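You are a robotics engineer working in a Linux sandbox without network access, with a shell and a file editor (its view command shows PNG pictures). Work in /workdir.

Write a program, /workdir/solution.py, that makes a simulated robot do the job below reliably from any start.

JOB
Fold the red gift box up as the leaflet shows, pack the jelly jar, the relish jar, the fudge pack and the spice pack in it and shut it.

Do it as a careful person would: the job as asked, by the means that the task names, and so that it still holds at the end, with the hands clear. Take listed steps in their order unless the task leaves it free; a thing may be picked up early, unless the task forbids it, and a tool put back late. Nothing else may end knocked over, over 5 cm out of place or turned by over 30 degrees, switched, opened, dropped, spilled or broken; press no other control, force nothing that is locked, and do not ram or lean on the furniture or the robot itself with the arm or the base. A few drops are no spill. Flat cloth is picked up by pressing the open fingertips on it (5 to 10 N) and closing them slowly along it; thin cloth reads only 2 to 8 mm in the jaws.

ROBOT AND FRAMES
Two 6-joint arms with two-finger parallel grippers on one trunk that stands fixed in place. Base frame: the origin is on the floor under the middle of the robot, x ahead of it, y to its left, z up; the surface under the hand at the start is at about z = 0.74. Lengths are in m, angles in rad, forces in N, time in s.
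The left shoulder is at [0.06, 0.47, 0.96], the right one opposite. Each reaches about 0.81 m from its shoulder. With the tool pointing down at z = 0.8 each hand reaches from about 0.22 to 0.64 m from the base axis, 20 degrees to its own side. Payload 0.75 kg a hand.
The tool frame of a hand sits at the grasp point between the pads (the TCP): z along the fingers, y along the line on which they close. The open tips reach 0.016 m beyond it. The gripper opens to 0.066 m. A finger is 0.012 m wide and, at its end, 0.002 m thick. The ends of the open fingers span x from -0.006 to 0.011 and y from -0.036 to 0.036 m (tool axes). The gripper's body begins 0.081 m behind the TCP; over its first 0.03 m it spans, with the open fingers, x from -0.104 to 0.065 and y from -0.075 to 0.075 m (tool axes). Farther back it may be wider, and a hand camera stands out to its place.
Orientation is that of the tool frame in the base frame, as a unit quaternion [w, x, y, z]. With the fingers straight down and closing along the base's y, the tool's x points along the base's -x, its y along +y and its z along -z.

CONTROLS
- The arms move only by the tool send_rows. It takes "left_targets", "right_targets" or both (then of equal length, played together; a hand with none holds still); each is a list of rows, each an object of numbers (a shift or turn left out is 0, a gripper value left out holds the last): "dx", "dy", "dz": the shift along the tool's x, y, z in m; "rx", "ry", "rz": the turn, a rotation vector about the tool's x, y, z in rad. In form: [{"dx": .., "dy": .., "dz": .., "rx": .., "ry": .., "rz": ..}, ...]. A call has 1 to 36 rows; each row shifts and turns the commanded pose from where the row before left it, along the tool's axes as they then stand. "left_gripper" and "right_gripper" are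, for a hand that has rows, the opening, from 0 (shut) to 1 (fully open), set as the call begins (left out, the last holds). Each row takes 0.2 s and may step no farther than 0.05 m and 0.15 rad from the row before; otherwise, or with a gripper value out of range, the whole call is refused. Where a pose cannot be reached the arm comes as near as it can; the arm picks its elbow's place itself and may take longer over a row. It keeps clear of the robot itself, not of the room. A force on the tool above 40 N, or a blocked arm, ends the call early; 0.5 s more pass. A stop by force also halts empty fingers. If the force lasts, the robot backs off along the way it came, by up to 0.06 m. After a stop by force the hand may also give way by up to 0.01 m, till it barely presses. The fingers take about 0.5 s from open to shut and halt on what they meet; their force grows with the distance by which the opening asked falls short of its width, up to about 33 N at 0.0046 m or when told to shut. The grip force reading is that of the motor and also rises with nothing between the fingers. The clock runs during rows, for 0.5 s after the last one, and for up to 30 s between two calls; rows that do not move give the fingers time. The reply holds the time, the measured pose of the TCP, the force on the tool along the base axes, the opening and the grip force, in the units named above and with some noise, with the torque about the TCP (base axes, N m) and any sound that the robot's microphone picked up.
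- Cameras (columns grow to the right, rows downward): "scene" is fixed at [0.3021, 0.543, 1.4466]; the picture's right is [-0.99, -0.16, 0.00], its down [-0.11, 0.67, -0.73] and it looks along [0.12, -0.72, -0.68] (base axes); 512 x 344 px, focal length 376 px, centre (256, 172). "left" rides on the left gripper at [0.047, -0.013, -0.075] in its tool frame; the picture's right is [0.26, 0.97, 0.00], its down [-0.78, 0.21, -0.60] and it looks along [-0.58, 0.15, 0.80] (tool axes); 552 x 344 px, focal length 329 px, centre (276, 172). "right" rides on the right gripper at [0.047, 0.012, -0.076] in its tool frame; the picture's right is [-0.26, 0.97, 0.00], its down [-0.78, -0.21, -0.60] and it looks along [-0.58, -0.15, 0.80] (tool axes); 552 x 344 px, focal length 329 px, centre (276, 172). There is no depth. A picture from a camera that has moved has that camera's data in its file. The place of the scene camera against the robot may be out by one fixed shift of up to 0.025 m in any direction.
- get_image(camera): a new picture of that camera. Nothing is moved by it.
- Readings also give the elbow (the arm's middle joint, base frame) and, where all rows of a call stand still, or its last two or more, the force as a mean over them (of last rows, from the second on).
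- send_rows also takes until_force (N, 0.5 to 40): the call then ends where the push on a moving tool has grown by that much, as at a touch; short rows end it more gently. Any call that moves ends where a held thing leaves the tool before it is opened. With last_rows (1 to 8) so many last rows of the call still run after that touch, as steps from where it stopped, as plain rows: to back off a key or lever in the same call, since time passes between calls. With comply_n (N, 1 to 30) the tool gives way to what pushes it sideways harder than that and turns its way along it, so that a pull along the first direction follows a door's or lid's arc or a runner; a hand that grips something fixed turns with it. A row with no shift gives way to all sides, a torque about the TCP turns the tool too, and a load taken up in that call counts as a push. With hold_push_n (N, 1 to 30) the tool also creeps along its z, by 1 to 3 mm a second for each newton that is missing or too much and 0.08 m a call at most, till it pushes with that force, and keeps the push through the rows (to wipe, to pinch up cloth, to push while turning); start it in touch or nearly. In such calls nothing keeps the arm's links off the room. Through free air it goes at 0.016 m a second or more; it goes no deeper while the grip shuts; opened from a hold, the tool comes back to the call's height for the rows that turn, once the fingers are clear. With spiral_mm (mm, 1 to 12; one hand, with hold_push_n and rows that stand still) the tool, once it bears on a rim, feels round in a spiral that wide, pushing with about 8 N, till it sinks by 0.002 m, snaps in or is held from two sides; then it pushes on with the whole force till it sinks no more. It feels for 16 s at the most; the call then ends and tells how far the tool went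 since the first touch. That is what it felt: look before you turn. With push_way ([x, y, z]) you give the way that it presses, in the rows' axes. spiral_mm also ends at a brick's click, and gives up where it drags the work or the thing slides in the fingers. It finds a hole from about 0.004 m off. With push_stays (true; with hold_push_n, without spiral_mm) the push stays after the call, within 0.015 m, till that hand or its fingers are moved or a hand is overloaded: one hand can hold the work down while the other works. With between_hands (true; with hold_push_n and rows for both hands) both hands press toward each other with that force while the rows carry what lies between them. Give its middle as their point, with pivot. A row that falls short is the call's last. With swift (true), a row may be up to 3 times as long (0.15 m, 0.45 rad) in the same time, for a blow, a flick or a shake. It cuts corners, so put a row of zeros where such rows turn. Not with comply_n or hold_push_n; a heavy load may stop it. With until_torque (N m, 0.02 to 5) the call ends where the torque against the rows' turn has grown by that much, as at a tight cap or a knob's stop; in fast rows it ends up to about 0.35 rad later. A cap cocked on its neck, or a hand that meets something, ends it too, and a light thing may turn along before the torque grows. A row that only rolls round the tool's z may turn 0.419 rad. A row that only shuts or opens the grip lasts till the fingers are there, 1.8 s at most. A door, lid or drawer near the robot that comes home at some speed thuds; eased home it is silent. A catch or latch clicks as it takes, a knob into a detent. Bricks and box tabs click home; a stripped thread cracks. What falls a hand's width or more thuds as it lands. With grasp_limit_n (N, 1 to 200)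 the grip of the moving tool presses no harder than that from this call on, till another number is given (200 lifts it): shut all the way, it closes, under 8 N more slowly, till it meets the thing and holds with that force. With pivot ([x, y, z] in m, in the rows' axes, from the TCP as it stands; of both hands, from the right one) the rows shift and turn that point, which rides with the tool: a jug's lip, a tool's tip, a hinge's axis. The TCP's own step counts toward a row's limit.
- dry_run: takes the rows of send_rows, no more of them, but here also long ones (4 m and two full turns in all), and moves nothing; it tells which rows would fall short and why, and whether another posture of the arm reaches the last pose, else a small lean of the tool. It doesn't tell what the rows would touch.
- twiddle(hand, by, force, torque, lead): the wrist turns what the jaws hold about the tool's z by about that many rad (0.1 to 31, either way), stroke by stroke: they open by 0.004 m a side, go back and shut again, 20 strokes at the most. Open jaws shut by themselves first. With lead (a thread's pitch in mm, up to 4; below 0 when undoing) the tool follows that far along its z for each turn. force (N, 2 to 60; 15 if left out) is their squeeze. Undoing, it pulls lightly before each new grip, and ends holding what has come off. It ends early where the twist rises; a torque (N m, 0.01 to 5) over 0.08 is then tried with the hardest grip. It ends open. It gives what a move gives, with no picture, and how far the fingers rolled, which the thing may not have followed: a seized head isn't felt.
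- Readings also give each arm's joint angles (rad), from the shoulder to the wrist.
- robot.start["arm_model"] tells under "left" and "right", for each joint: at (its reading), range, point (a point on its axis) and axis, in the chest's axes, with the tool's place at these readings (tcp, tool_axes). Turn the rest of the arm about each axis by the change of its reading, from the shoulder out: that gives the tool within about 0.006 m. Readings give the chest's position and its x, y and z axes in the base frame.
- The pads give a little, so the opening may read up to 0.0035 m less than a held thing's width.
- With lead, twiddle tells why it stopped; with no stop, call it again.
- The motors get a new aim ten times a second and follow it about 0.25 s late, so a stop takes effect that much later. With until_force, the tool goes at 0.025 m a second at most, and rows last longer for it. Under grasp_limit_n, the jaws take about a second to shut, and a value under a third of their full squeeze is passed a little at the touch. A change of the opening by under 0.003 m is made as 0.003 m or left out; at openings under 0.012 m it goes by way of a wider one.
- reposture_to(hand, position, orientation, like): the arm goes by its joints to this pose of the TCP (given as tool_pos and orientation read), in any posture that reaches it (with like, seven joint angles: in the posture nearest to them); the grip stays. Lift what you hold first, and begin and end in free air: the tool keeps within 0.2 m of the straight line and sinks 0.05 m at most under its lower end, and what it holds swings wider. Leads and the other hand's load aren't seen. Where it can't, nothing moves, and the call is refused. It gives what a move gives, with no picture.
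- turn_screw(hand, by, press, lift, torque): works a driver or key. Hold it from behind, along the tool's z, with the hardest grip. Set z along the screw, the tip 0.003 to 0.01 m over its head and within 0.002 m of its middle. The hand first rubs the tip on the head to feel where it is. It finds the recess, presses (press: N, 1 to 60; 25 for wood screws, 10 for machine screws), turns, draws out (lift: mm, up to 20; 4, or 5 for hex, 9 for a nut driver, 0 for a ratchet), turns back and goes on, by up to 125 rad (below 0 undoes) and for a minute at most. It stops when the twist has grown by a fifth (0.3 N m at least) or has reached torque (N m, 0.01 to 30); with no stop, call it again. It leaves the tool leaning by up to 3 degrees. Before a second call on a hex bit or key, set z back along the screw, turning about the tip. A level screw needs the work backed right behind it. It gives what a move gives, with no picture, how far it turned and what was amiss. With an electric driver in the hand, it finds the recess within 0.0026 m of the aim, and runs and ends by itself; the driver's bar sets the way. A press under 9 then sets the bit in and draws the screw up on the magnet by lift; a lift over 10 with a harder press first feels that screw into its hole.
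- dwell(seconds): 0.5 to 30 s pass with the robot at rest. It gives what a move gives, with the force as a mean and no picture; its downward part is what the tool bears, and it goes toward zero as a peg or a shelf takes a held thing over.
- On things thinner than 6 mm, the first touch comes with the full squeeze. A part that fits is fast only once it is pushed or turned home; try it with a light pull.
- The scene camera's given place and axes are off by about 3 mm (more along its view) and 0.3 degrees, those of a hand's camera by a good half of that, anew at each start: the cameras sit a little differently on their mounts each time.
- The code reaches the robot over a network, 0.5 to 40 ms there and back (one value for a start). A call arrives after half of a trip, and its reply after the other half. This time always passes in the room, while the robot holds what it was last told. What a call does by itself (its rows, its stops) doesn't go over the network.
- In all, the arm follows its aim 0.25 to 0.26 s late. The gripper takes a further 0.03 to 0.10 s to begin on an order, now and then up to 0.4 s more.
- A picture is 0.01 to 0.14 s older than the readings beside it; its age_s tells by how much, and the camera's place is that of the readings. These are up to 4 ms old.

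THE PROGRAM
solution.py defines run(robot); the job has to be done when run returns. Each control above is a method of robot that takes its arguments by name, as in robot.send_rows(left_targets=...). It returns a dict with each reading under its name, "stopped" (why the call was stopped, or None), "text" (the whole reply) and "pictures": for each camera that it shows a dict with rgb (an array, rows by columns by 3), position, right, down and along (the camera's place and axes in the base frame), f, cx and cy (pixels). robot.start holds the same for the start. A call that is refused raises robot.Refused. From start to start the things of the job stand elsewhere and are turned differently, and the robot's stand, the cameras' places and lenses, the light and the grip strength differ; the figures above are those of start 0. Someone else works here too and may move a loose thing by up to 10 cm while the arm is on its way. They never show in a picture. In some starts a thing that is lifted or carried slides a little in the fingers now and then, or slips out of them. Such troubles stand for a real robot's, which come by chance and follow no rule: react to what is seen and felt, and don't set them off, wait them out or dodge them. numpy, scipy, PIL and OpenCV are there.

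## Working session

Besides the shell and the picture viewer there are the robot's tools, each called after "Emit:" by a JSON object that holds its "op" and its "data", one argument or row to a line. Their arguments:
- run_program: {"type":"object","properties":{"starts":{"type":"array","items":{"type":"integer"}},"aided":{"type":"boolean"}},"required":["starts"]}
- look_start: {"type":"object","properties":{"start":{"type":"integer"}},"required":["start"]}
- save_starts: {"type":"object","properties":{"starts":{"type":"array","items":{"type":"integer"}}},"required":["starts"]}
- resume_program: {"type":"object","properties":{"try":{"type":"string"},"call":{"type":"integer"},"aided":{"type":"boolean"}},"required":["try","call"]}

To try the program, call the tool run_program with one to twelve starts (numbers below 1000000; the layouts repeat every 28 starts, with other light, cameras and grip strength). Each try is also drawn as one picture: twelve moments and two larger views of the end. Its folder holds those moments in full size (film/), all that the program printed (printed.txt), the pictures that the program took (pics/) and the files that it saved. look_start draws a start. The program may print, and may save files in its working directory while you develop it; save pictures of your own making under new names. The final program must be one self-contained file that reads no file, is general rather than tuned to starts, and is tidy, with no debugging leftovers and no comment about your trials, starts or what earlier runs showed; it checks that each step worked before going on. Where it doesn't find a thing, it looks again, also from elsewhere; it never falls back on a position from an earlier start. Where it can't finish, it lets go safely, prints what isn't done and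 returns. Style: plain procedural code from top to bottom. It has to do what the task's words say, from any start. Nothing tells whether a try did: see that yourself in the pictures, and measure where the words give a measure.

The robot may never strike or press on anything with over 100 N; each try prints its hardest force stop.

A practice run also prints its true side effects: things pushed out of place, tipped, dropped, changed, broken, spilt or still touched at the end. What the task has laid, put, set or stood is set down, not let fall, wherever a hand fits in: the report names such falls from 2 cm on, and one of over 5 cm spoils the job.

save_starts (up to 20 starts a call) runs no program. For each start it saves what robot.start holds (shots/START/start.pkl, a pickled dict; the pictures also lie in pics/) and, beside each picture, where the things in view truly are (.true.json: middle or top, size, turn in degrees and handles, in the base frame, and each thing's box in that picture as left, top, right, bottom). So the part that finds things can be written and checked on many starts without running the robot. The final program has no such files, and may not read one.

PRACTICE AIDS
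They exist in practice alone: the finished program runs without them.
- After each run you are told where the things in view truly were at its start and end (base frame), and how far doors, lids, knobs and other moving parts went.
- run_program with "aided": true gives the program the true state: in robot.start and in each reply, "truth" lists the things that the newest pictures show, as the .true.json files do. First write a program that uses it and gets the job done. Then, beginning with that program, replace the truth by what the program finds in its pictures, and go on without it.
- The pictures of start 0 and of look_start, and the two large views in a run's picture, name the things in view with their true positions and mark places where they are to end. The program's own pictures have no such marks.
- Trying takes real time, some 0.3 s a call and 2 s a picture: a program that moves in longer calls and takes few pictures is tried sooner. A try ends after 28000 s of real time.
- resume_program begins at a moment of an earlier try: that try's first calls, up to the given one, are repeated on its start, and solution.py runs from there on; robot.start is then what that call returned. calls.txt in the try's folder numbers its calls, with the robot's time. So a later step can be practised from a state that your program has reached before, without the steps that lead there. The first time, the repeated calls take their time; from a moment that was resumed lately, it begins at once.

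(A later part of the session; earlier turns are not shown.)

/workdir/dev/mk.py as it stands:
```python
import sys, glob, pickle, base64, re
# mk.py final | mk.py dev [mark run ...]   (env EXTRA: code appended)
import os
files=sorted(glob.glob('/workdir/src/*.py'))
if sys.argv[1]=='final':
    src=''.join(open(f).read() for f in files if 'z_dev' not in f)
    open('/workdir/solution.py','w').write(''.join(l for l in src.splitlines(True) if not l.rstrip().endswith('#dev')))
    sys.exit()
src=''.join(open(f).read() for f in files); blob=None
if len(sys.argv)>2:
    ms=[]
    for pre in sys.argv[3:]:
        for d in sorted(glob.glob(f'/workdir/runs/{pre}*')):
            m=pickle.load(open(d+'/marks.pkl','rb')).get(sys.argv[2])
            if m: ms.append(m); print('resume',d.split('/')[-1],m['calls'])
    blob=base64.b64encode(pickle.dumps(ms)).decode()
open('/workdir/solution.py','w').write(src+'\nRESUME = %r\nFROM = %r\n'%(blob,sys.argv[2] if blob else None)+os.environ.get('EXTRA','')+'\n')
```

View /workdir/runs/052_start5/film.png

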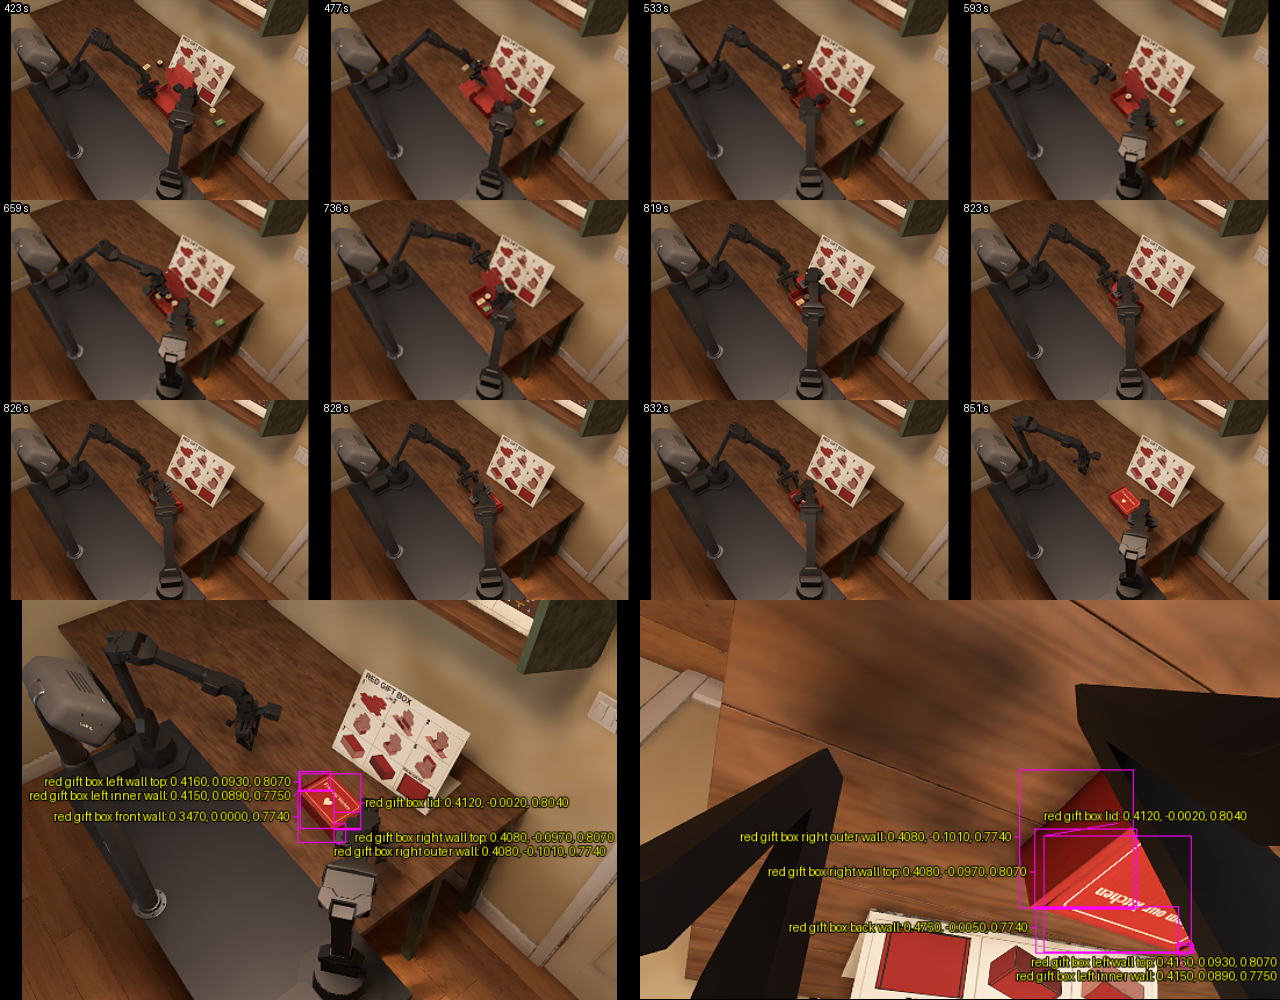

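```bash
cd /workdir; cp -r src old/src10; python3 dev/mk.py dev; grep -n "DEV = \|DEV\[" src/z_dev.py | head
```

```text
5:TRUTH, DEV = {}, dict(calls=0, clock=0, seen=[], log=[], moves=[], marks={}, text=[], skip=None, bias=(np.zeros(3), np.eye(3)), fix=False)
11:def out(*a): DEV['text'].append(' '.join(map(str, a)))
16:    DEV['seen'] = [short(x['name']) for x in t]
17:    DEV['clock'] = r.get('clock', DEV['clock'])
18:def mind(): return copy.deepcopy(dict(arm=arm, box=box, items=items, table=table, wood=wood, scene_error=scene_error, truth=TRUTH, bias=DEV['bias'], calls=DEV['calls']))
27:            r = getattr(self.robot, name)(**k); DEV['calls'] += 1; note(r)
29:                DEV['log'].append(dict(mind(), n=DEV['calls'], cam=k['camera'], pic=r['pictures'][k['camera']], seen=list(DEV['seen']), by=[f.name for f in traceback.extract_stack()[-7:-1]]))
31:                DEV['moves'].append(dict(n=DEV['calls'], r={a: b for a, b in r.items() if a not in ('pictures', 'truth', 'text')}, cmd={h: copy.deepcopy(arm[h]['command']) for h in HANDS}, goal={h: copy.deepcopy(arm[h]['goal']) for h in HANDS}, way={h: arm[h]['way'].copy() for h in HANDS}, off={h: arm[h]['offsets'].copy() for h in HANDS}))
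33:                if extra and name != 'dwell': out('   ! call', DEV['calls'], [f.name for f in traceback.extract_stack()[-5:-2]], str(extra)[:200])
39:    s = ' '.join('%s=%.0f%s' % (abbr(n), TRUTH[n]['now'], '' if n in DEV['seen'] else '?') for n in PANELS if n in TRUTH and abs(TRUTH[n].get('now', 0)) > 1.5 and not (abs(TRUTH[n]['now'] - 90) < 2.6 and n.split()[-1] in ('ear', 'outer', 'front', 'back')) and not (n.split()[-1] in ('top', 'inner') and box['angles'].get('left outer', 0) > 85))
```

Emit:
{"op": "run_program", "data": {
  "starts": [4,7,9,11,13,14,15,17,18,20,21,22],
  "aided": true
}}

```text
start 4: the program ran to its end; ended at 823 s after 473 calls; force stops 0; side effects: none; picture: runs/054_start4/film.png
truly, at the start (base frame, m): red gift box middle [0.252, -0.02, 0.741], turned -120.0 degrees; jelly jar middle [0.39, 0.263, 0.76], turned 112.0 degrees; relish jar middle [0.524, -0.3, 0.76], turned -80.0 degrees; fudge pack middle [0.552, 0.02, 0.75], turned -60.0 degrees; spice pack middle [0.583, -0.193, 0.75], turned -73.0 degrees; red gift box right lid wing middle [0.362, -0.214, 0.741], turned to 0.0 degrees (shut 90.0, open 0.0); red gift box right back ear middle [0.272, -0.175, 0.741], turned to 0.0 degrees (shut 90.0, open 0.0); red gift box lid middle [0.418, -0.117, 0.741], turned to -0.0 degrees (shut 90.0, open 0.0); red gift box left outer wall middle [0.318, 0.093, 0.741], turned to 0.0 degrees (shut 90.0, open 0.0); red gift box tuck flap middle [0.496, -0.163, 0.741], turned to -0.0 degrees (shut 90.0, open 0.0); red gift box back wall middle [0.336, -0.069, 0.741], turned to -0.0 degrees (shut 90.0, open 0.0); red gift box left wall top middle [0.337, 0.124, 0.741], turned to 0.0 degrees (shut 90.0, open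 0.0); red gift box left front ear middle [0.233, 0.135, 0.741], turned to -0.0 degrees (shut 90.0, open 0.0); red gift box left back ear middle [0.397, 0.038, 0.741], turned to 0.0 degrees (shut 90.0, open 0.0); red gift box left inner wall middle [0.354, 0.154, 0.741], turned to 0.0 degrees (shut 90.0, open 0.0); red gift box front wall middle [0.169, 0.028, 0.741], turned to 0.0 degrees (shut 90.0, open 0.0)
truly, at the end (base frame, m): red gift box left wall top middle [0.424, 0.097, 0.807], turned to 81.9 degrees (shut 90.0, open 0.0); red gift box right wall top middle [0.426, -0.093, 0.807], turned to 83.8 degrees (shut 90.0, open 0.0); red gift box left outer wall middle [0.424, 0.101, 0.774], turned to 89.6 degrees (shut 90.0, open 0.0); red gift box left inner wall middle [0.424, 0.093, 0.775], turned to 97.4 degrees (shut 90.0, open 0.0); red gift box left lid wing middle [0.425, 0.089, 0.78], turned to 90.3 degrees (shut 90.0, open 0.0); red gift box right outer wall middle [0.426, -0.096, 0.774], turned to 89.6 degrees (shut 90.0, open 0.0); red gift box right inner wall middle [0.426, -0.089, 0.775], turned to 95.6 degrees (shut 90.0, open 0.0); red gift box right lid wing middle [0.426, -0.085, 0.78], turned to 90.0 degrees (shut 90.0, open 0.0); red gift box front wall middle [0.361, 0.001, 0.774], turned to 89.2 degrees (shut 90.0, open 0.0); red gift box lid middle [0.426, 0.002, 0.804], turned to 90.9 degrees (shut 90.0, open 0.0); red gift box back wall middle [0.489, 0.003, 0.774], turned to 91.1 degrees (shut 90.0, open 0.0)
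truly, parts that move: red gift box right lid wing turns from 90 (shut) to 0 (open) degrees: 0 at the start, 0 to 151 on the way, 90 at the end; red gift box right back ear turns from 90 (shut) to 0 (open) degrees: 0 at the start, -1.3 to 146.3 on the way, 89.6 at the end; red gift box lid turns from 90 (shut) to 0 (open) degrees: -0 at the start, -4.5 to 90.9 on the way, 90.9 at the end; red gift box left outer wall turns from 90 (shut) to 0 (open) degrees: 0 at the start, -0.1 to 90.4 on the way, 89.6 at the end; red gift box tuck flap turns from 90 (shut) to 0 (open) degrees: -0 at the start, -0 to 125.3 on the way, 88.7 at the end; red gift box back wall turns from 90 (shut) to 0 (open) degrees: -0 at the start, -0 to 139.1 on the way, 91.1 at the end; red gift box left wall top turns from 90 (shut) to 0 (open) degrees: 0 at the start, -0.6 to 96.3 on the way, 81.9 at the end; red gift box left front ear turns from 90 (shut) to 0 (open) degrees: -0 at the start, -26.1 to 160.4 on the way, 89.6 at the end
The box is folded, packed and shut.

start 7: the program ran to its end; ended at 633 s after 381 calls; force stops 0; side effects: none; picture: runs/054_start7/film.png
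truly, at the start (base frame, m): red gift box middle [0.279, 0.069, 0.741], turned -111.0 degrees; jelly jar middle [0.488, 0.238, 0.76], turned -173.0 degrees; red gift box inside top [0.283, 0.067, 0.743], turned -111.0 degrees; relish jar middle [0.524, -0.275, 0.76], turned 70.0 degrees; fudge pack middle [0.499, 0.313, 0.75], turned 53.0 degrees; spice pack middle [0.31, -0.254, 0.75], turned 51.0 degrees; red gift box left outer wall middle [0.326, 0.191, 0.741], turned to 0.0 degrees (shut 90.0, open 0.0); red gift box left back ear middle [0.412, 0.15, 0.741], turned to 0.0 degrees (shut 90.0, open 0.0); red gift box left wall top middle [0.339, 0.225, 0.741], turned to 0.0 degrees (shut 90.0, open 0.0); red gift box left inner wall middle [0.351, 0.258, 0.741], turned to 0.0 degrees (shut 90.0, open 0.0); red gift box left front ear middle [0.234, 0.218, 0.741], turned to -0.0 degrees (shut 90.0, open 0.0); red gift box back wall middle [0.369, 0.034, 0.741], turned to -0.0 degrees (shut 90.0, open 0.0); red gift box left lid wing middle [0.499, 0.104, 0.741], turned to 0.0 degrees (shut 90.0, open 0.0); red gift box front wall middle [0.189, 0.103, 0.741], turned to 0.0 degrees (shut 90.0, open 0.0); red gift box lid middle [0.458, 0.0, 0.741], turned to -0.0 degrees (shut 90.0, open 0.0); red gift box right wall top middle [0.219, -0.087, 0.741], turned to 0.0 degrees (shut 90.0, open 0.0)
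truly, at the end (base frame, m): red gift box middle [0.407, 0.007, 0.741], turned -92.0 degrees; jelly jar middle [0.595, 0.312, 0.76], turned -161.0 degrees; relish jar middle [0.596, -0.27, 0.76], turned 68.0 degrees; spice pack middle [0.632, -0.204, 0.75], turned -23.0 degrees; red gift box left wall top middle [0.413, 0.146, 0.795], turned to 44.0 degrees (shut 90.0, open 0.0); red gift box left inner wall middle [0.411, 0.115, 0.81], turned to 65.0 degrees (shut 90.0, open 0.0); red gift box left front ear middle [0.374, 0.104, 0.774], turned to 87.8 degrees (shut 90.0, open 0.0); red gift box right wall top middle [0.403, -0.088, 0.807], turned to 82.3 degrees (shut 90.0, open 0.0); red gift box left lid wing middle [0.473, 0.115, 0.87], turned to -0.7 degrees (shut 90.0, open 0.0); red gift box left outer wall middle [0.412, 0.126, 0.767], turned to 50.8 degrees (shut 90.0, open 0.0); red gift box right lid wing middle [0.463, -0.107, 0.87], turned to 0.1 degrees (shut 90.0, open 0.0); red gift box right outer wall middle [0.403, -0.092, 0.774], turned to 89.6 degrees (shut 90.0, open 0.0); red gift box left back ear middle [0.445, 0.1, 0.772], turned to 89.5 degrees (shut 90.0, open 0.0); red gift box front wall middle [0.342, 0.01, 0.774], turned to 88.0 degrees (shut 90.0, open 0.0); red gift box tuck flap middle [0.466, 0.004, 0.96], turned to -0.0 degrees (shut 90.0, open 0.0); red gift box lid middle [0.468, 0.004, 0.869], turned to 0.5 degrees (shut 90.0, open 0.0)
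truly, parts that move: red gift box left outer wall turns from 90 (shut) to 0 (open) degrees: 0 at the start, -0.9 to 90.5 on the way, 50.8 at the end; red gift box left back ear turns from 90 (shut) to 0 (open) degrees: 0 at the start, -24.4 to 151.2 on the way, 89.5 at the end; red gift box left wall top turns from 90 (shut) to 0 (open) degrees: 0 at the start, -7.4 to 81.9 on the way, 44 at the end; red gift box left inner wall turns from 90 (shut) to 0 (open) degrees: 0 at the start, -3.5 to 111.7 on the way, 65 at the end; red gift box left front ear turns from 90 (shut) to 0 (open) degrees: -0 at the start, -25.4 to 172 on the way, 87.8 at the end; red gift box back wall turns from 90 (shut) to 0 (open) degrees: -0 at the start, -0 to 138.8 on the way, 90.9 at the end; red gift box left lid wing turns from 90 (shut) to 0 (open) degrees: 0 at the start, -0.8 to 0.1 on the way, -0.7 at the end; red gift box front wall turns from 90 (shut) to 0 (open) degrees: 0 at the start, 0 to 147 on the way, 88 at the end
Stopped: the tabs of the left wall do not click home. Not done: fold the box; pack the jars and the packs; shut the lid.

start 9: the program ran to its end; ended at 855 s after 500 calls; force stops 1, the hardest at 40 N; side effects: none; picture: runs/054_start9/film.png
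truly, at the start (base frame, m): red gift box middle [0.284, -0.11, 0.741], turned -80.0 degrees; jelly jar middle [0.449, 0.123, 0.76], turned -37.0 degrees; red gift box inside top [0.288, -0.109, 0.743], turned -80.0 degrees; relish jar middle [0.448, -0.349, 0.76], turned 70.0 degrees; fudge pack middle [0.6, 0.103, 0.75], turned 131.0 degrees; spice pack middle [0.56, -0.355, 0.75], turned 168.0 degrees; red gift box left back ear middle [0.357, 0.028, 0.741], turned to 0.0 degrees (shut 90.0, open 0.0); red gift box right inner wall middle [0.319, -0.309, 0.741], turned to 0.0 degrees (shut 90.0, open 0.0); red gift box left outer wall middle [0.261, 0.019, 0.741], turned to 0.0 degrees (shut 90.0, open 0.0); red gift box left wall top middle [0.255, 0.055, 0.741], turned to 0.0 degrees (shut 90.0, open 0.0); red gift box left lid wing middle [0.455, 0.033, 0.741], turned to 0.0 degrees (shut 90.0, open 0.0); red gift box right wall top middle [0.313, -0.274, 0.741], turned to 0.0 degrees (shut 90.0, open 0.0); red gift box left inner wall middle [0.249, 0.089, 0.741], turned to 0.0 degrees (shut 90.0, open 0.0); red gift box back wall middle [0.379, -0.093, 0.741], turned to -0.0 degrees (shut 90.0, open 0.0); red gift box right back ear middle [0.399, -0.215, 0.741], turned to 0.0 degrees (shut 90.0, open 0.0); red gift box right outer wall middle [0.306, -0.239, 0.741], turned to 0.0 degrees (shut 90.0, open 0.0)
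truly, at the end (base frame, m): red gift box right wall top middle [0.416, -0.1, 0.807], turned to 80.9 degrees (shut 90.0, open 0.0); red gift box left wall top middle [0.418, 0.091, 0.807], turned to 81.9 degrees (shut 90.0, open 0.0); red gift box right outer wall middle [0.416, -0.103, 0.774], turned to 89.6 degrees (shut 90.0, open 0.0); red gift box right inner wall middle [0.416, -0.096, 0.776], turned to 98.4 degrees (shut 90.0, open 0.0); red gift box left outer wall middle [0.418, 0.094, 0.774], turned to 89.6 degrees (shut 90.0, open 0.0); red gift box right lid wing middle [0.416, -0.091, 0.78], turned to 91.2 degrees (shut 90.0, open 0.0); red gift box left inner wall middle [0.418, 0.087, 0.775], turned to 97.4 degrees (shut 90.0, open 0.0); red gift box left lid wing middle [0.418, 0.083, 0.78], turned to 89.9 degrees (shut 90.0, open 0.0); red gift box front wall middle [0.353, -0.004, 0.774], turned to 89.2 degrees (shut 90.0, open 0.0); red gift box lid middle [0.417, -0.004, 0.804], turned to 90.9 degrees (shut 90.0, open 0.0); red gift box back wall middle [0.481, -0.005, 0.774], turned to 91.1 degrees (shut 90.0, open 0.0)
truly, parts that move: red gift box left back ear turns from 90 (shut) to 0 (open) degrees: 0 at the start, -24.2 to 148.1 on the way, 89.6 at the end; red gift box right inner wall turns from 90 (shut) to 0 (open) degrees: 0 at the start, -0.1 to 111.6 on the way, 98.4 at the end; red gift box left outer wall turns from 90 (shut) to 0 (open) degrees: 0 at the start, 0 to 90.4 on the way, 89.6 at the end; red gift box left wall top turns from 90 (shut) to 0 (open) degrees: 0 at the start, -7.3 to 99.3 on the way, 81.9 at the end; red gift box left lid wing turns from 90 (shut) to 0 (open) degrees: 0 at the start, 0 to 150.8 on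 the way, 89.9 at the end; red gift box right wall top turns from 90 (shut) to 0 (open) degrees: 0 at the start, -0.2 to 97.5 on the way, 80.9 at the end; red gift box left inner wall turns from 90 (shut) to 0 (open) degrees: 0 at the start, -6.1 to 109.8 on the way, 97.4 at the end; red gift box back wall turns from 90 (shut) to 0 (open) degrees: -0 at the start, -0 to 138.7 on the way, 91.1 at the end
The box is folded, packed and shut.

start 11: the program ran to its end; ended at 822 s after 476 calls; force stops 0; side effects: none; picture: runs/054_start11/film.png
truly, at the start (base frame, m): red gift box middle [0.33, -0.08, 0.741], turned -112.0 degrees; red gift box inside top [0.334, -0.081, 0.743], turned -112.0 degrees; relish jar middle [0.507, -0.312, 0.76], turned 165.0 degrees; fudge pack middle [0.639, 0.129, 0.75], turned 13.0 degrees; spice pack middle [0.682, -0.348, 0.75], turned 160.0 degrees; red gift box right lid wing middle [0.466, -0.256, 0.741], turned to 0.0 degrees (shut 90.0, open 0.0); red gift box lid middle [0.507, -0.152, 0.741], turned to -0.0 degrees (shut 90.0, open 0.0); red gift box back wall middle [0.419, -0.116, 0.741], turned to -0.0 degrees (shut 90.0, open 0.0); red gift box tuck flap middle [0.592, -0.187, 0.741], turned to -0.0 degrees (shut 90.0, open 0.0); red gift box left lid wing middle [0.55, -0.05, 0.741], turned to 0.0 degrees (shut 90.0, open 0.0); red gift box left back ear middle [0.465, -0.001, 0.741], turned to 0.0 degrees (shut 90.0, open 0.0); red gift box front wall middle [0.241, -0.043, 0.741], turned to 0.0 degrees (shut 90.0, open 0.0)
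truly, at the end (base frame, m): red gift box left wall top middle [0.416, 0.094, 0.807], turned to 80.5 degrees (shut 90.0, open 0.0); red gift box right wall top middle [0.417, -0.096, 0.807], turned to 81.7 degrees (shut 90.0, open 0.0); red gift box left outer wall middle [0.415, 0.098, 0.774], turned to 89.7 degrees (shut 90.0, open 0.0); red gift box right outer wall middle [0.417, -0.099, 0.774], turned to 89.6 degrees (shut 90.0, open 0.0); red gift box left inner wall middle [0.416, 0.091, 0.776], turned to 98.8 degrees (shut 90.0, open 0.0); red gift box left lid wing middle [0.415, 0.086, 0.78], turned to 89.4 degrees (shut 90.0, open 0.0); red gift box right lid wing middle [0.417, -0.088, 0.78], turned to 89.1 degrees (shut 90.0, open 0.0); red gift box right inner wall middle [0.417, -0.092, 0.775], turned to 97.6 degrees (shut 90.0, open 0.0); red gift box front wall middle [0.352, -0.001, 0.774], turned to 89.2 degrees (shut 90.0, open 0.0); red gift box lid middle [0.417, -0.001, 0.805], turned to 90.4 degrees (shut 90.0, open 0.0); red gift box back wall middle [0.48, 0.0, 0.774], turned to 91.1 degrees (shut 90.0, open 0.0)
truly, parts that move: red gift box right lid wing turns from 90 (shut) to 0 (open) degrees: 0 at the start, 0 to 148.5 on the way, 89.1 at the end; red gift box lid turns from 90 (shut) to 0 (open) degrees: -0 at the start, -4.8 to 90.5 on the way, 90.4 at the end; red gift box back wall turns from 90 (shut) to 0 (open) degrees: -0 at the start, -0 to 139.8 on the way, 91.1 at the end; red gift box tuck flap turns from 90 (shut) to 0 (open) degrees: -0 at the start, -0 to 126.2 on the way, 89.7 at the end; red gift box left lid wing turns from 90 (shut) to 0 (open) degrees: 0 at the start, -0.5 to 149.7 on the way, 89.4 at the end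; red gift box left back ear turns from 90 (shut) to 0 (open) degrees: 0 at the start, -27.2 to 148.4 on the way, 90 at the end; red gift box front wall turns from 90 (shut) to 0 (open) degrees: 0 at the start, 0 to 146.7 on the way, 89.2 at the end; red gift box left inner wall turns from 90 (shut) to 0 (open) degrees: 0 at the start, 0 to 111.1 on the way, 98.8 at the end
The box is folded, packed and shut.

start 13: the program ran to its end; ended at 895 s after 519 calls; force stops 0; side effects: none; picture: runs/054_start13/film.png
truly, at the start (base frame, m): red gift box middle [0.273, 0.051, 0.741], turned -96.0 degrees; jelly jar middle [0.529, 0.206, 0.76], turned 178.0 degrees; red gift box inside top [0.277, 0.051, 0.743], turned -96.0 degrees; relish jar middle [0.546, -0.205, 0.76], turned 164.0 degrees; fudge pack middle [0.491, 0.297, 0.75], turned 91.0 degrees; spice pack middle [0.362, -0.266, 0.75], turned 132.0 degrees; red gift box right back ear middle [0.355, -0.082, 0.741], turned to 0.0 degrees (shut 90.0, open 0.0); red gift box right inner wall middle [0.252, -0.15, 0.741], turned to 0.0 degrees (shut 90.0, open 0.0); red gift box right outer wall middle [0.26, -0.079, 0.741], turned to 0.0 degrees (shut 90.0, open 0.0); red gift box right lid wing middle [0.453, -0.08, 0.741], turned to 0.0 degrees (shut 90.0, open 0.0); red gift box left back ear middle [0.381, 0.164, 0.741], turned to 0.0 degrees (shut 90.0, open 0.0); red gift box back wall middle [0.37, 0.041, 0.741], turned to -0.0 degrees (shut 90.0, open 0.0); red gift box left wall top middle [0.291, 0.217, 0.741], turned to 0.0 degrees (shut 90.0, open 0.0); red gift box left outer wall middle [0.287, 0.181, 0.741], turned to 0.0 degrees (shut 90.0, open 0.0); red gift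 box left inner wall middle [0.294, 0.252, 0.741], turned to 0.0 degrees (shut 90.0, open 0.0); red gift box left lid wing middle [0.476, 0.142, 0.741], turned to 0.0 degrees (shut 90.0, open 0.0)
truly, at the end (base frame, m): red gift box left wall top middle [0.419, 0.096, 0.807], turned to 81.6 degrees (shut 90.0, open 0.0); red gift box right wall top middle [0.43, -0.094, 0.807], turned to 79.1 degrees (shut 90.0, open 0.0); red gift box left outer wall middle [0.419, 0.099, 0.774], turned to 89.6 degrees (shut 90.0, open 0.0); red gift box left inner wall middle [0.419, 0.092, 0.775], turned to 97.7 degrees (shut 90.0, open 0.0); red gift box left lid wing middle [0.42, 0.087, 0.78], turned to 92.8 degrees (shut 90.0, open 0.0); red gift box right outer wall middle [0.43, -0.098, 0.774], turned to 89.7 degrees (shut 90.0, open 0.0); red gift box right inner wall middle [0.429, -0.09, 0.776], turned to 100.1 degrees (shut 90.0, open 0.0); red gift box front wall middle [0.36, -0.003, 0.774], turned to 89.2 degrees (shut 90.0, open 0.0); red gift box lid middle [0.425, 0.001, 0.804], turned to 90.9 degrees (shut 90.0, open 0.0); red gift box back wall middle [0.488, 0.004, 0.774], turned to 91.1 degrees (shut 90.0, open 0.0)
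truly, parts that move: red gift box right back ear turns from 90 (shut) to 0 (open) degrees: 0 at the start, -3 to 151.1 on the way, 89.6 at the end; red gift box right inner wall turns from 90 (shut) to 0 (open) degrees: 0 at the start, 0 to 111.5 on the way, 100.1 at the end; red gift box right outer wall turns from 90 (shut) to 0 (open) degrees: 0 at the start, -5.8 to 91 on the way, 89.7 at the end; red gift box right lid wing turns from 90 (shut) to 0 (open) degrees: 0 at the start, -1.1 to 150.5 on the way, 89.7 at the end; red gift box left back ear turns from 90 (shut) to 0 (open) degrees: 0 at the start, -21.3 to 151.6 on the way, 89.6 at the end; red gift box back wall turns from 90 (shut) to 0 (open) degrees: -0 at the start, -0 to 137.6 on the way, 91.1 at the end; red gift box left wall top turns from 90 (shut) to 0 (open) degrees: 0 at the start, -8.1 to 92.1 on the way, 81.6 at the end; red gift box left outer wall turns from 90 (shut) to 0 (open) degrees: 0 at the start, 0 to 90.4 on the way, 89.6 at the end
The box is folded, packed and shut.

start 14: the program ran to its end; ended at 839 s after 483 calls; force stops 0; side effects: none; picture: runs/054_start14/film.png
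truly, at the start (base frame, m): red gift box middle [0.356, -0.006, 0.741], turned -117.0 degrees; jelly jar middle [0.37, 0.245, 0.76], turned 130.0 degrees; red gift box inside top [0.36, -0.008, 0.743], turned -117.0 degrees; relish jar middle [0.628, -0.273, 0.76], turned -30.0 degrees; fudge pack middle [0.579, 0.274, 0.75], turned -2.0 degrees; spice pack middle [0.364, -0.262, 0.75], turned 3.0 degrees; red gift box left front ear middle [0.329, 0.148, 0.741], turned to -0.0 degrees (shut 90.0, open 0.0); red gift box left outer wall middle [0.416, 0.111, 0.741], turned to 0.0 degrees (shut 90.0, open 0.0); red gift box left wall top middle [0.433, 0.143, 0.741], turned to 0.0 degrees (shut 90.0, open 0.0); red gift box front wall middle [0.271, 0.039, 0.741], turned to 0.0 degrees (shut 90.0, open 0.0); red gift box left inner wall middle [0.449, 0.174, 0.741], turned to 0.0 degrees (shut 90.0, open 0.0); red gift box right outer wall middle [0.296, -0.122, 0.741], turned to 0.0 degrees (shut 90.0, open 0.0); red gift box right back ear middle [0.384, -0.159, 0.741], turned to 0.0 degrees (shut 90.0, open 0.0); red gift box right wall top middle [0.28, -0.154, 0.741], turned to 0.0 degrees (shut 90.0, open 0.0); red gift box right inner wall middle [0.263, -0.185, 0.741], turned to 0.0 degrees (shut 90.0, open 0.0); red gift box right front ear middle [0.215, -0.072, 0.741], turned to -0.0 degrees (shut 90.0, open 0.0)
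truly, at the end (base frame, m): red gift box left wall top middle [0.422, 0.095, 0.807], turned to 80.1 degrees (shut 90.0, open 0.0); red gift box right wall top middle [0.426, -0.095, 0.807], turned to 81.7 degrees (shut 90.0, open 0.0); red gift box left outer wall middle [0.422, 0.099, 0.774], turned to 89.7 degrees (shut 90.0, open 0.0); red gift box right outer wall middle [0.426, -0.098, 0.774], turned to 89.6 degrees (shut 90.0, open 0.0); red gift box left inner wall middle [0.422, 0.092, 0.776], turned to 99.2 degrees (shut 90.0, open 0.0); red gift box right inner wall middle [0.426, -0.091, 0.775], turned to 97.6 degrees (shut 90.0, open 0.0); red gift box right lid wing middle [0.426, -0.086, 0.78], turned to 91.8 degrees (shut 90.0, open 0.0); red gift box front wall middle [0.36, -0.001, 0.774], turned to 89.2 degrees (shut 90.0, open 0.0); red gift box lid middle [0.424, 0.0, 0.804], turned to 90.9 degrees (shut 90.0, open 0.0); red gift box back wall middle [0.487, 0.002, 0.774], turned to 91.2 degrees (shut 90.0, open 0.0)
truly, parts that move: red gift box left front ear turns from 90 (shut) to 0 (open) degrees: -0 at the start, -24.3 to 151.6 on the way, 89.6 at the end; red gift box left outer wall turns from 90 (shut) to 0 (open) degrees: 0 at the start, 0 to 90.4 on the way, 89.7 at the end; red gift box left wall top turns from 90 (shut) to 0 (open) degrees: 0 at the start, -0.4 to 88 on the way, 80.1 at the end; red gift box front wall turns from 90 (shut) to 0 (open) degrees: 0 at the start, 0 to 146.6 on the way, 89.2 at the end; red gift box left inner wall turns from 90 (shut) to 0 (open) degrees: 0 at the start, 0 to 110.3 on the way, 99.2 at the end; red gift box right outer wall turns from 90 (shut) to 0 (open) degrees: 0 at the start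, -0.1 to 90.4 on the way, 89.6 at the end; red gift box right back ear turns from 90 (shut) to 0 (open) degrees: 0 at the start, -2.9 to 150.2 on the way, 89.6 at the end; red gift box right wall top turns from 90 (shut) to 0 (open) degrees: 0 at the start, -0.2 to 97.1 on the way, 81.7 at the end
The box is folded, packed and shut.

start 15: the program ran to its end; ended at 748 s after 475 calls; force stops 3, the hardest at 40 N; side effects: gift relish broken; spilled 29 ml or g; gift relish was dropped, not set down; something was spilt; picture: runs/054_start15/film.png
truly, at the start (base frame, m): red gift box middle [0.276, -0.062, 0.741], turned -83.0 degrees; jelly jar middle [0.531, 0.238, 0.76], turned -112.0 degrees; red gift box inside top [0.28, -0.062, 0.743], turned -83.0 degrees; relish jar middle [0.432, -0.245, 0.76], turned -175.0 degrees; fudge pack middle [0.586, 0.137, 0.75], turned 97.0 degrees; spice pack middle [0.404, -0.325, 0.75], turned -67.0 degrees; red gift box right inner wall middle [0.3, -0.263, 0.741], turned to 0.0 degrees (shut 90.0, open 0.0); red gift box right wall top middle [0.295, -0.228, 0.741], turned to 0.0 degrees (shut 90.0, open 0.0); red gift box right back ear middle [0.385, -0.174, 0.741], turned to 0.0 degrees (shut 90.0, open 0.0); red gift box right outer wall middle [0.291, -0.192, 0.741], turned to 0.0 degrees (shut 90.0, open 0.0); red gift box right lid wing middle [0.48, -0.151, 0.741], turned to 0.0 degrees (shut 90.0, open 0.0); red gift box left back ear middle [0.357, 0.072, 0.741], turned to 0.0 degrees (shut 90.0, open 0.0); red gift box left wall top middle [0.257, 0.104, 0.741], turned to 0.0 degrees (shut 90.0, open 0.0); red gift box left inner wall middle [0.253, 0.139, 0.741], turned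 to 0.0 degrees (shut 90.0, open 0.0); red gift box left outer wall middle [0.261, 0.068, 0.741], turned to 0.0 degrees (shut 90.0, open 0.0); red gift box right front ear middle [0.196, -0.196, 0.741], turned to -0.0 degrees (shut 90.0, open 0.0)
truly, at the end (base frame, m): red gift box middle [0.431, 0.01, 0.741], turned -86.0 degrees; jelly jar middle [0.461, 0.045, 0.763], turned -93.0 degrees; red gift box inside top [0.435, 0.01, 0.743], turned -86.0 degrees; fudge pack middle [0.586, 0.137, 0.75], turned 97.0 degrees; spice pack middle [0.596, -0.336, 0.75], turned -30.0 degrees; red gift box left wall top middle [0.424, 0.105, 0.807], turned to 86.0 degrees (shut 90.0, open 0.0); red gift box left lid wing middle [0.484, 0.126, 0.87], turned to -0.5 degrees (shut 90.0, open 0.0); red gift box left outer wall middle [0.423, 0.108, 0.774], turned to 89.6 degrees (shut 90.0, open 0.0); red gift box right wall top middle [0.438, -0.085, 0.807], turned to 82.5 degrees (shut 90.0, open 0.0); red gift box left inner wall middle [0.424, 0.101, 0.775], turned to 93.3 degrees (shut 90.0, open 0.0); red gift box right lid wing middle [0.501, -0.096, 0.87], turned to -0.1 degrees (shut 90.0, open 0.0); red gift box right outer wall middle [0.439, -0.088, 0.774], turned to 89.6 degrees (shut 90.0, open 0.0); red gift box right inner wall middle [0.438, -0.081, 0.775], turned to 96.8 degrees (shut 90.0, open 0.0); red gift box front wall middle [0.367, 0.005, 0.774], turned to 89.2 degrees (shut 90.0, open 0.0); red gift box tuck flap middle [0.49, 0.014, 0.96], turned to -0.0 degrees (shut 90.0, open 0.0); red gift box lid middle [0.492, 0.015, 0.869], turned to 0.6 degrees (shut 90.0, open 0.0)
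truly, parts that move: red gift box right inner wall turns from 90 (shut) to 0 (open) degrees: 0 at the start, -0.2 to 111 on the way, 96.8 at the end; red gift box right wall top turns from 90 (shut) to 0 (open) degrees: 0 at the start, -0.1 to 99 on the way, 82.5 at the end; red gift box right back ear turns from 90 (shut) to 0 (open) degrees: 0 at the start, -1.6 to 151.8 on the way, 89.6 at the end; red gift box right outer wall turns from 90 (shut) to 0 (open) degrees: 0 at the start, 0 to 90.4 on the way, 89.6 at the end; red gift box right lid wing turns from 90 (shut) to 0 (open) degrees: 0 at the start, -0.1 to 0.2 on the way, -0.1 at the end; red gift box left back ear turns from 90 (shut) to 0 (open) degrees: 0 at the start, -25.3 to 147.5 on the way, 89.5 at the end; red gift box left wall top turns from 90 (shut) to 0 (open) degrees: 0 at the start, -7.5 to 99.2 on the way, 86 at the end; red gift box left inner wall turns from 90 (shut) to 0 (open) degrees: 0 at the start, -1.7 to 99.4 on the way, 93.3 at the end
Stopped: the relish jar cannot be packed. Not done: pack the jars and the packs; shut the lid.

start 17: the program ran to its end; ended at 806 s after 460 calls; force stops 0; side effects: none; picture: runs/054_start17/film.png
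truly, at the start (base frame, m): red gift box middle [0.278, -0.03, 0.741], turned -80.0 degrees; jelly jar middle [0.549, 0.223, 0.76], turned 127.0 degrees; red gift box inside top [0.282, -0.03, 0.743], turned -80.0 degrees; relish jar middle [0.483, -0.202, 0.76], turned 4.0 degrees; fudge pack middle [0.399, 0.178, 0.75], turned 154.0 degrees; spice pack middle [0.614, -0.247, 0.75], turned -178.0 degrees; red gift box right back ear middle [0.393, -0.136, 0.741], turned to 0.0 degrees (shut 90.0, open 0.0); red gift box right wall top middle [0.306, -0.195, 0.741], turned to 0.0 degrees (shut 90.0, open 0.0); red gift box right outer wall middle [0.3, -0.16, 0.741], turned to 0.0 degrees (shut 90.0, open 0.0); red gift box right inner wall middle [0.312, -0.23, 0.741], turned to 0.0 degrees (shut 90.0, open 0.0); red gift box left back ear middle [0.352, 0.107, 0.741], turned to 0.0 degrees (shut 90.0, open 0.0); red gift box right lid wing middle [0.487, -0.108, 0.741], turned to 0.0 degrees (shut 90.0, open 0.0); red gift box left outer wall middle [0.256, 0.099, 0.741], turned to 0.0 degrees (shut 90.0, open 0.0); red gift box left wall top middle [0.25, 0.134, 0.741], turned to 0.0 degrees (shut 90.0, open 0.0); red gift box back wall middle [0.374, -0.014, 0.741], turned to -0.0 degrees (shut 90.0, open 0.0); red gift box left lid wing middle [0.45, 0.111, 0.741], turned to 0.0 degrees (shut 90.0, open 0.0)
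truly, at the end (base frame, m): red gift box middle [0.416, 0.005, 0.741], turned -88.0 degrees; red gift box left wall top middle [0.412, 0.101, 0.807], turned to 81.1 degrees (shut 90.0, open 0.0); red gift box right wall top middle [0.419, -0.09, 0.807], turned to 83.5 degrees (shut 90.0, open 0.0); red gift box left outer wall middle [0.412, 0.104, 0.774], turned to 89.6 degrees (shut 90.0, open 0.0); red gift box right outer wall middle [0.42, -0.093, 0.774], turned to 89.6 degrees (shut 90.0, open 0.0); red gift box left inner wall middle [0.413, 0.097, 0.776], turned to 98.2 degrees (shut 90.0, open 0.0); red gift box right inner wall middle [0.419, -0.086, 0.775], turned to 95.9 degrees (shut 90.0, open 0.0); red gift box right lid wing middle [0.419, -0.081, 0.78], turned to 92.2 degrees (shut 90.0, open 0.0); red gift box front wall middle [0.352, 0.003, 0.774], turned to 89.2 degrees (shut 90.0, open 0.0); red gift box lid middle [0.416, 0.005, 0.804], turned to 90.9 degrees (shut 90.0, open 0.0); red gift box back wall middle [0.479, 0.008, 0.774], turned to 91.2 degrees (shut 90.0, open 0.0)
truly, parts that move: red gift box right back ear turns from 90 (shut) to 0 (open) degrees: 0 at the start, -1.8 to 152.7 on the way, 89.6 at the end; red gift box right wall top turns from 90 (shut) to 0 (open) degrees: 0 at the start, -0.9 to 98 on the way, 83.5 at the end; red gift box right outer wall turns from 90 (shut) to 0 (open) degrees: 0 at the start, 0 to 90.5 on the way, 89.6 at the end; red gift box right inner wall turns from 90 (shut) to 0 (open) degrees: 0 at the start, -0.5 to 109.7 on the way, 95.9 at the end; red gift box left back ear turns from 90 (shut) to 0 (open) degrees: 0 at the start, -23.1 to 143.7 on the way, 89.6 at the end; red gift box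 right lid wing turns from 90 (shut) to 0 (open) degrees: 0 at the start, 0 to 154.6 on the way, 92.2 at the end; red gift box left outer wall turns from 90 (shut) to 0 (open) degrees: 0 at the start, -0.1 to 90.4 on the way, 89.6 at the end; red gift box left wall top turns from 90 (shut) to 0 (open) degrees: 0 at the start, -1.6 to 94.9 on the way, 81.1 at the end
The box is folded, packed and shut.

start 18: the program ran to its end; ended at 576 s after 335 calls; force stops 0; side effects: jelly jar was let fall 4 cm into its place; picture: runs/054_start18/film.png
truly, at the start (base frame, m): red gift box middle [0.3, -0.069, 0.741], turned -98.0 degrees; jelly jar middle [0.582, 0.146, 0.76], turned -24.0 degrees; red gift box inside top [0.304, -0.07, 0.743], turned -98.0 degrees; relish jar middle [0.405, -0.35, 0.76], turned -102.0 degrees; fudge pack middle [0.566, 0.249, 0.75], turned -66.0 degrees; spice pack middle [0.575, -0.248, 0.75], turned 33.0 degrees; red gift box left wall top middle [0.322, 0.096, 0.741], turned to 0.0 degrees (shut 90.0, open 0.0); red gift box left inner wall middle [0.327, 0.131, 0.741], turned to 0.0 degrees (shut 90.0, open 0.0); red gift box left outer wall middle [0.318, 0.061, 0.741], turned to 0.0 degrees (shut 90.0, open 0.0); red gift box left back ear middle [0.411, 0.041, 0.741], turned to 0.0 degrees (shut 90.0, open 0.0); red gift box left front ear middle [0.222, 0.066, 0.741], turned to -0.0 degrees (shut 90.0, open 0.0); red gift box right outer wall middle [0.282, -0.199, 0.741], turned to 0.0 degrees (shut 90.0, open 0.0); red gift box right back ear middle [0.377, -0.204, 0.741], turned to 0.0 degrees (shut 90.0, open 0.0); red gift box right wall top middle [0.277, -0.234, 0.741], turned to 0.0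 degrees (shut 90.0, open 0.0); red gift box back wall middle [0.396, -0.082, 0.741], turned to -0.0 degrees (shut 90.0, open 0.0); red gift box right inner wall middle [0.272, -0.269, 0.741], turned to 0.0 degrees (shut 90.0, open 0.0)
truly, at the end (base frame, m): red gift box middle [0.431, -0.001, 0.741], turned -89.0 degrees; jelly jar middle [0.577, 0.229, 0.762], turned 7.0 degrees; red gift box inside top [0.435, -0.001, 0.743], turned -89.0 degrees; relish jar middle [0.498, -0.349, 0.76], turned -106.0 degrees; fudge pack middle [0.59, 0.3, 0.75], turned 8.0 degrees; spice pack middle [0.575, -0.248, 0.75], turned 33.0 degrees; red gift box right wall top middle [0.433, -0.096, 0.807], turned to 80.3 degrees (shut 90.0, open 0.0); red gift box left wall top middle [0.429, 0.094, 0.807], turned to 80.4 degrees (shut 90.0, open 0.0); red gift box left lid wing middle [0.49, 0.112, 0.87], turned to -0.6 degrees (shut 90.0, open 0.0); red gift box right lid wing middle [0.495, -0.111, 0.87], turned to 0.2 degrees (shut 90.0, open 0.0); red gift box right outer wall middle [0.433, -0.099, 0.774], turned to 89.7 degrees (shut 90.0, open 0.0); red gift box left outer wall middle [0.429, 0.098, 0.774], turned to 89.7 degrees (shut 90.0, open 0.0); red gift box right inner wall middle [0.433, -0.092, 0.776], turned to 99.0 degrees (shut 90.0, open 0.0); red gift box left inner wall middle [0.429, 0.091, 0.776], turned to 98.9 degrees (shut 90.0, open 0.0); red gift box front wall middle [0.367, -0.002, 0.774], turned to 89.2 degrees (shut 90.0, open 0.0); red gift box tuck flap middle [0.49, 0.0, 0.96], turned to -0.0 degrees (shut 90.0, open 0.0)
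truly, parts that move: red gift box left wall top turns from 90 (shut) to 0 (open) degrees: 0 at the start, -6.3 to 99 on the way, 80.4 at the end; red gift box left inner wall turns from 90 (shut) to 0 (open) degrees: 0 at the start, -5.8 to 108.8 on the way, 98.9 at the end; red gift box left outer wall turns from 90 (shut) to 0 (open) degrees: 0 at the start, 0 to 90.4 on the way, 89.7 at the end; red gift box left back ear turns from 90 (shut) to 0 (open) degrees: 0 at the start, -25 to 153.6 on the way, 89.6 at the end; red gift box left front ear turns from 90 (shut) to 0 (open) degrees: -0 at the start, -25.6 to 149.4 on the way, 89.6 at the end; red gift box right outer wall turns from 90 (shut) to 0 (open) degrees: 0 at the start, 0 to 90.6 on the way, 89.7 at the end; red gift box right back ear turns from 90 (shut) to 0 (open) degrees: 0 at the start, -3.5 to 148.6 on the way, 89.7 at the end; red gift box right wall top turns from 90 (shut) to 0 (open) degrees: 0 at the start, -0.2 to 98.4 on the way, 80.3 at the end
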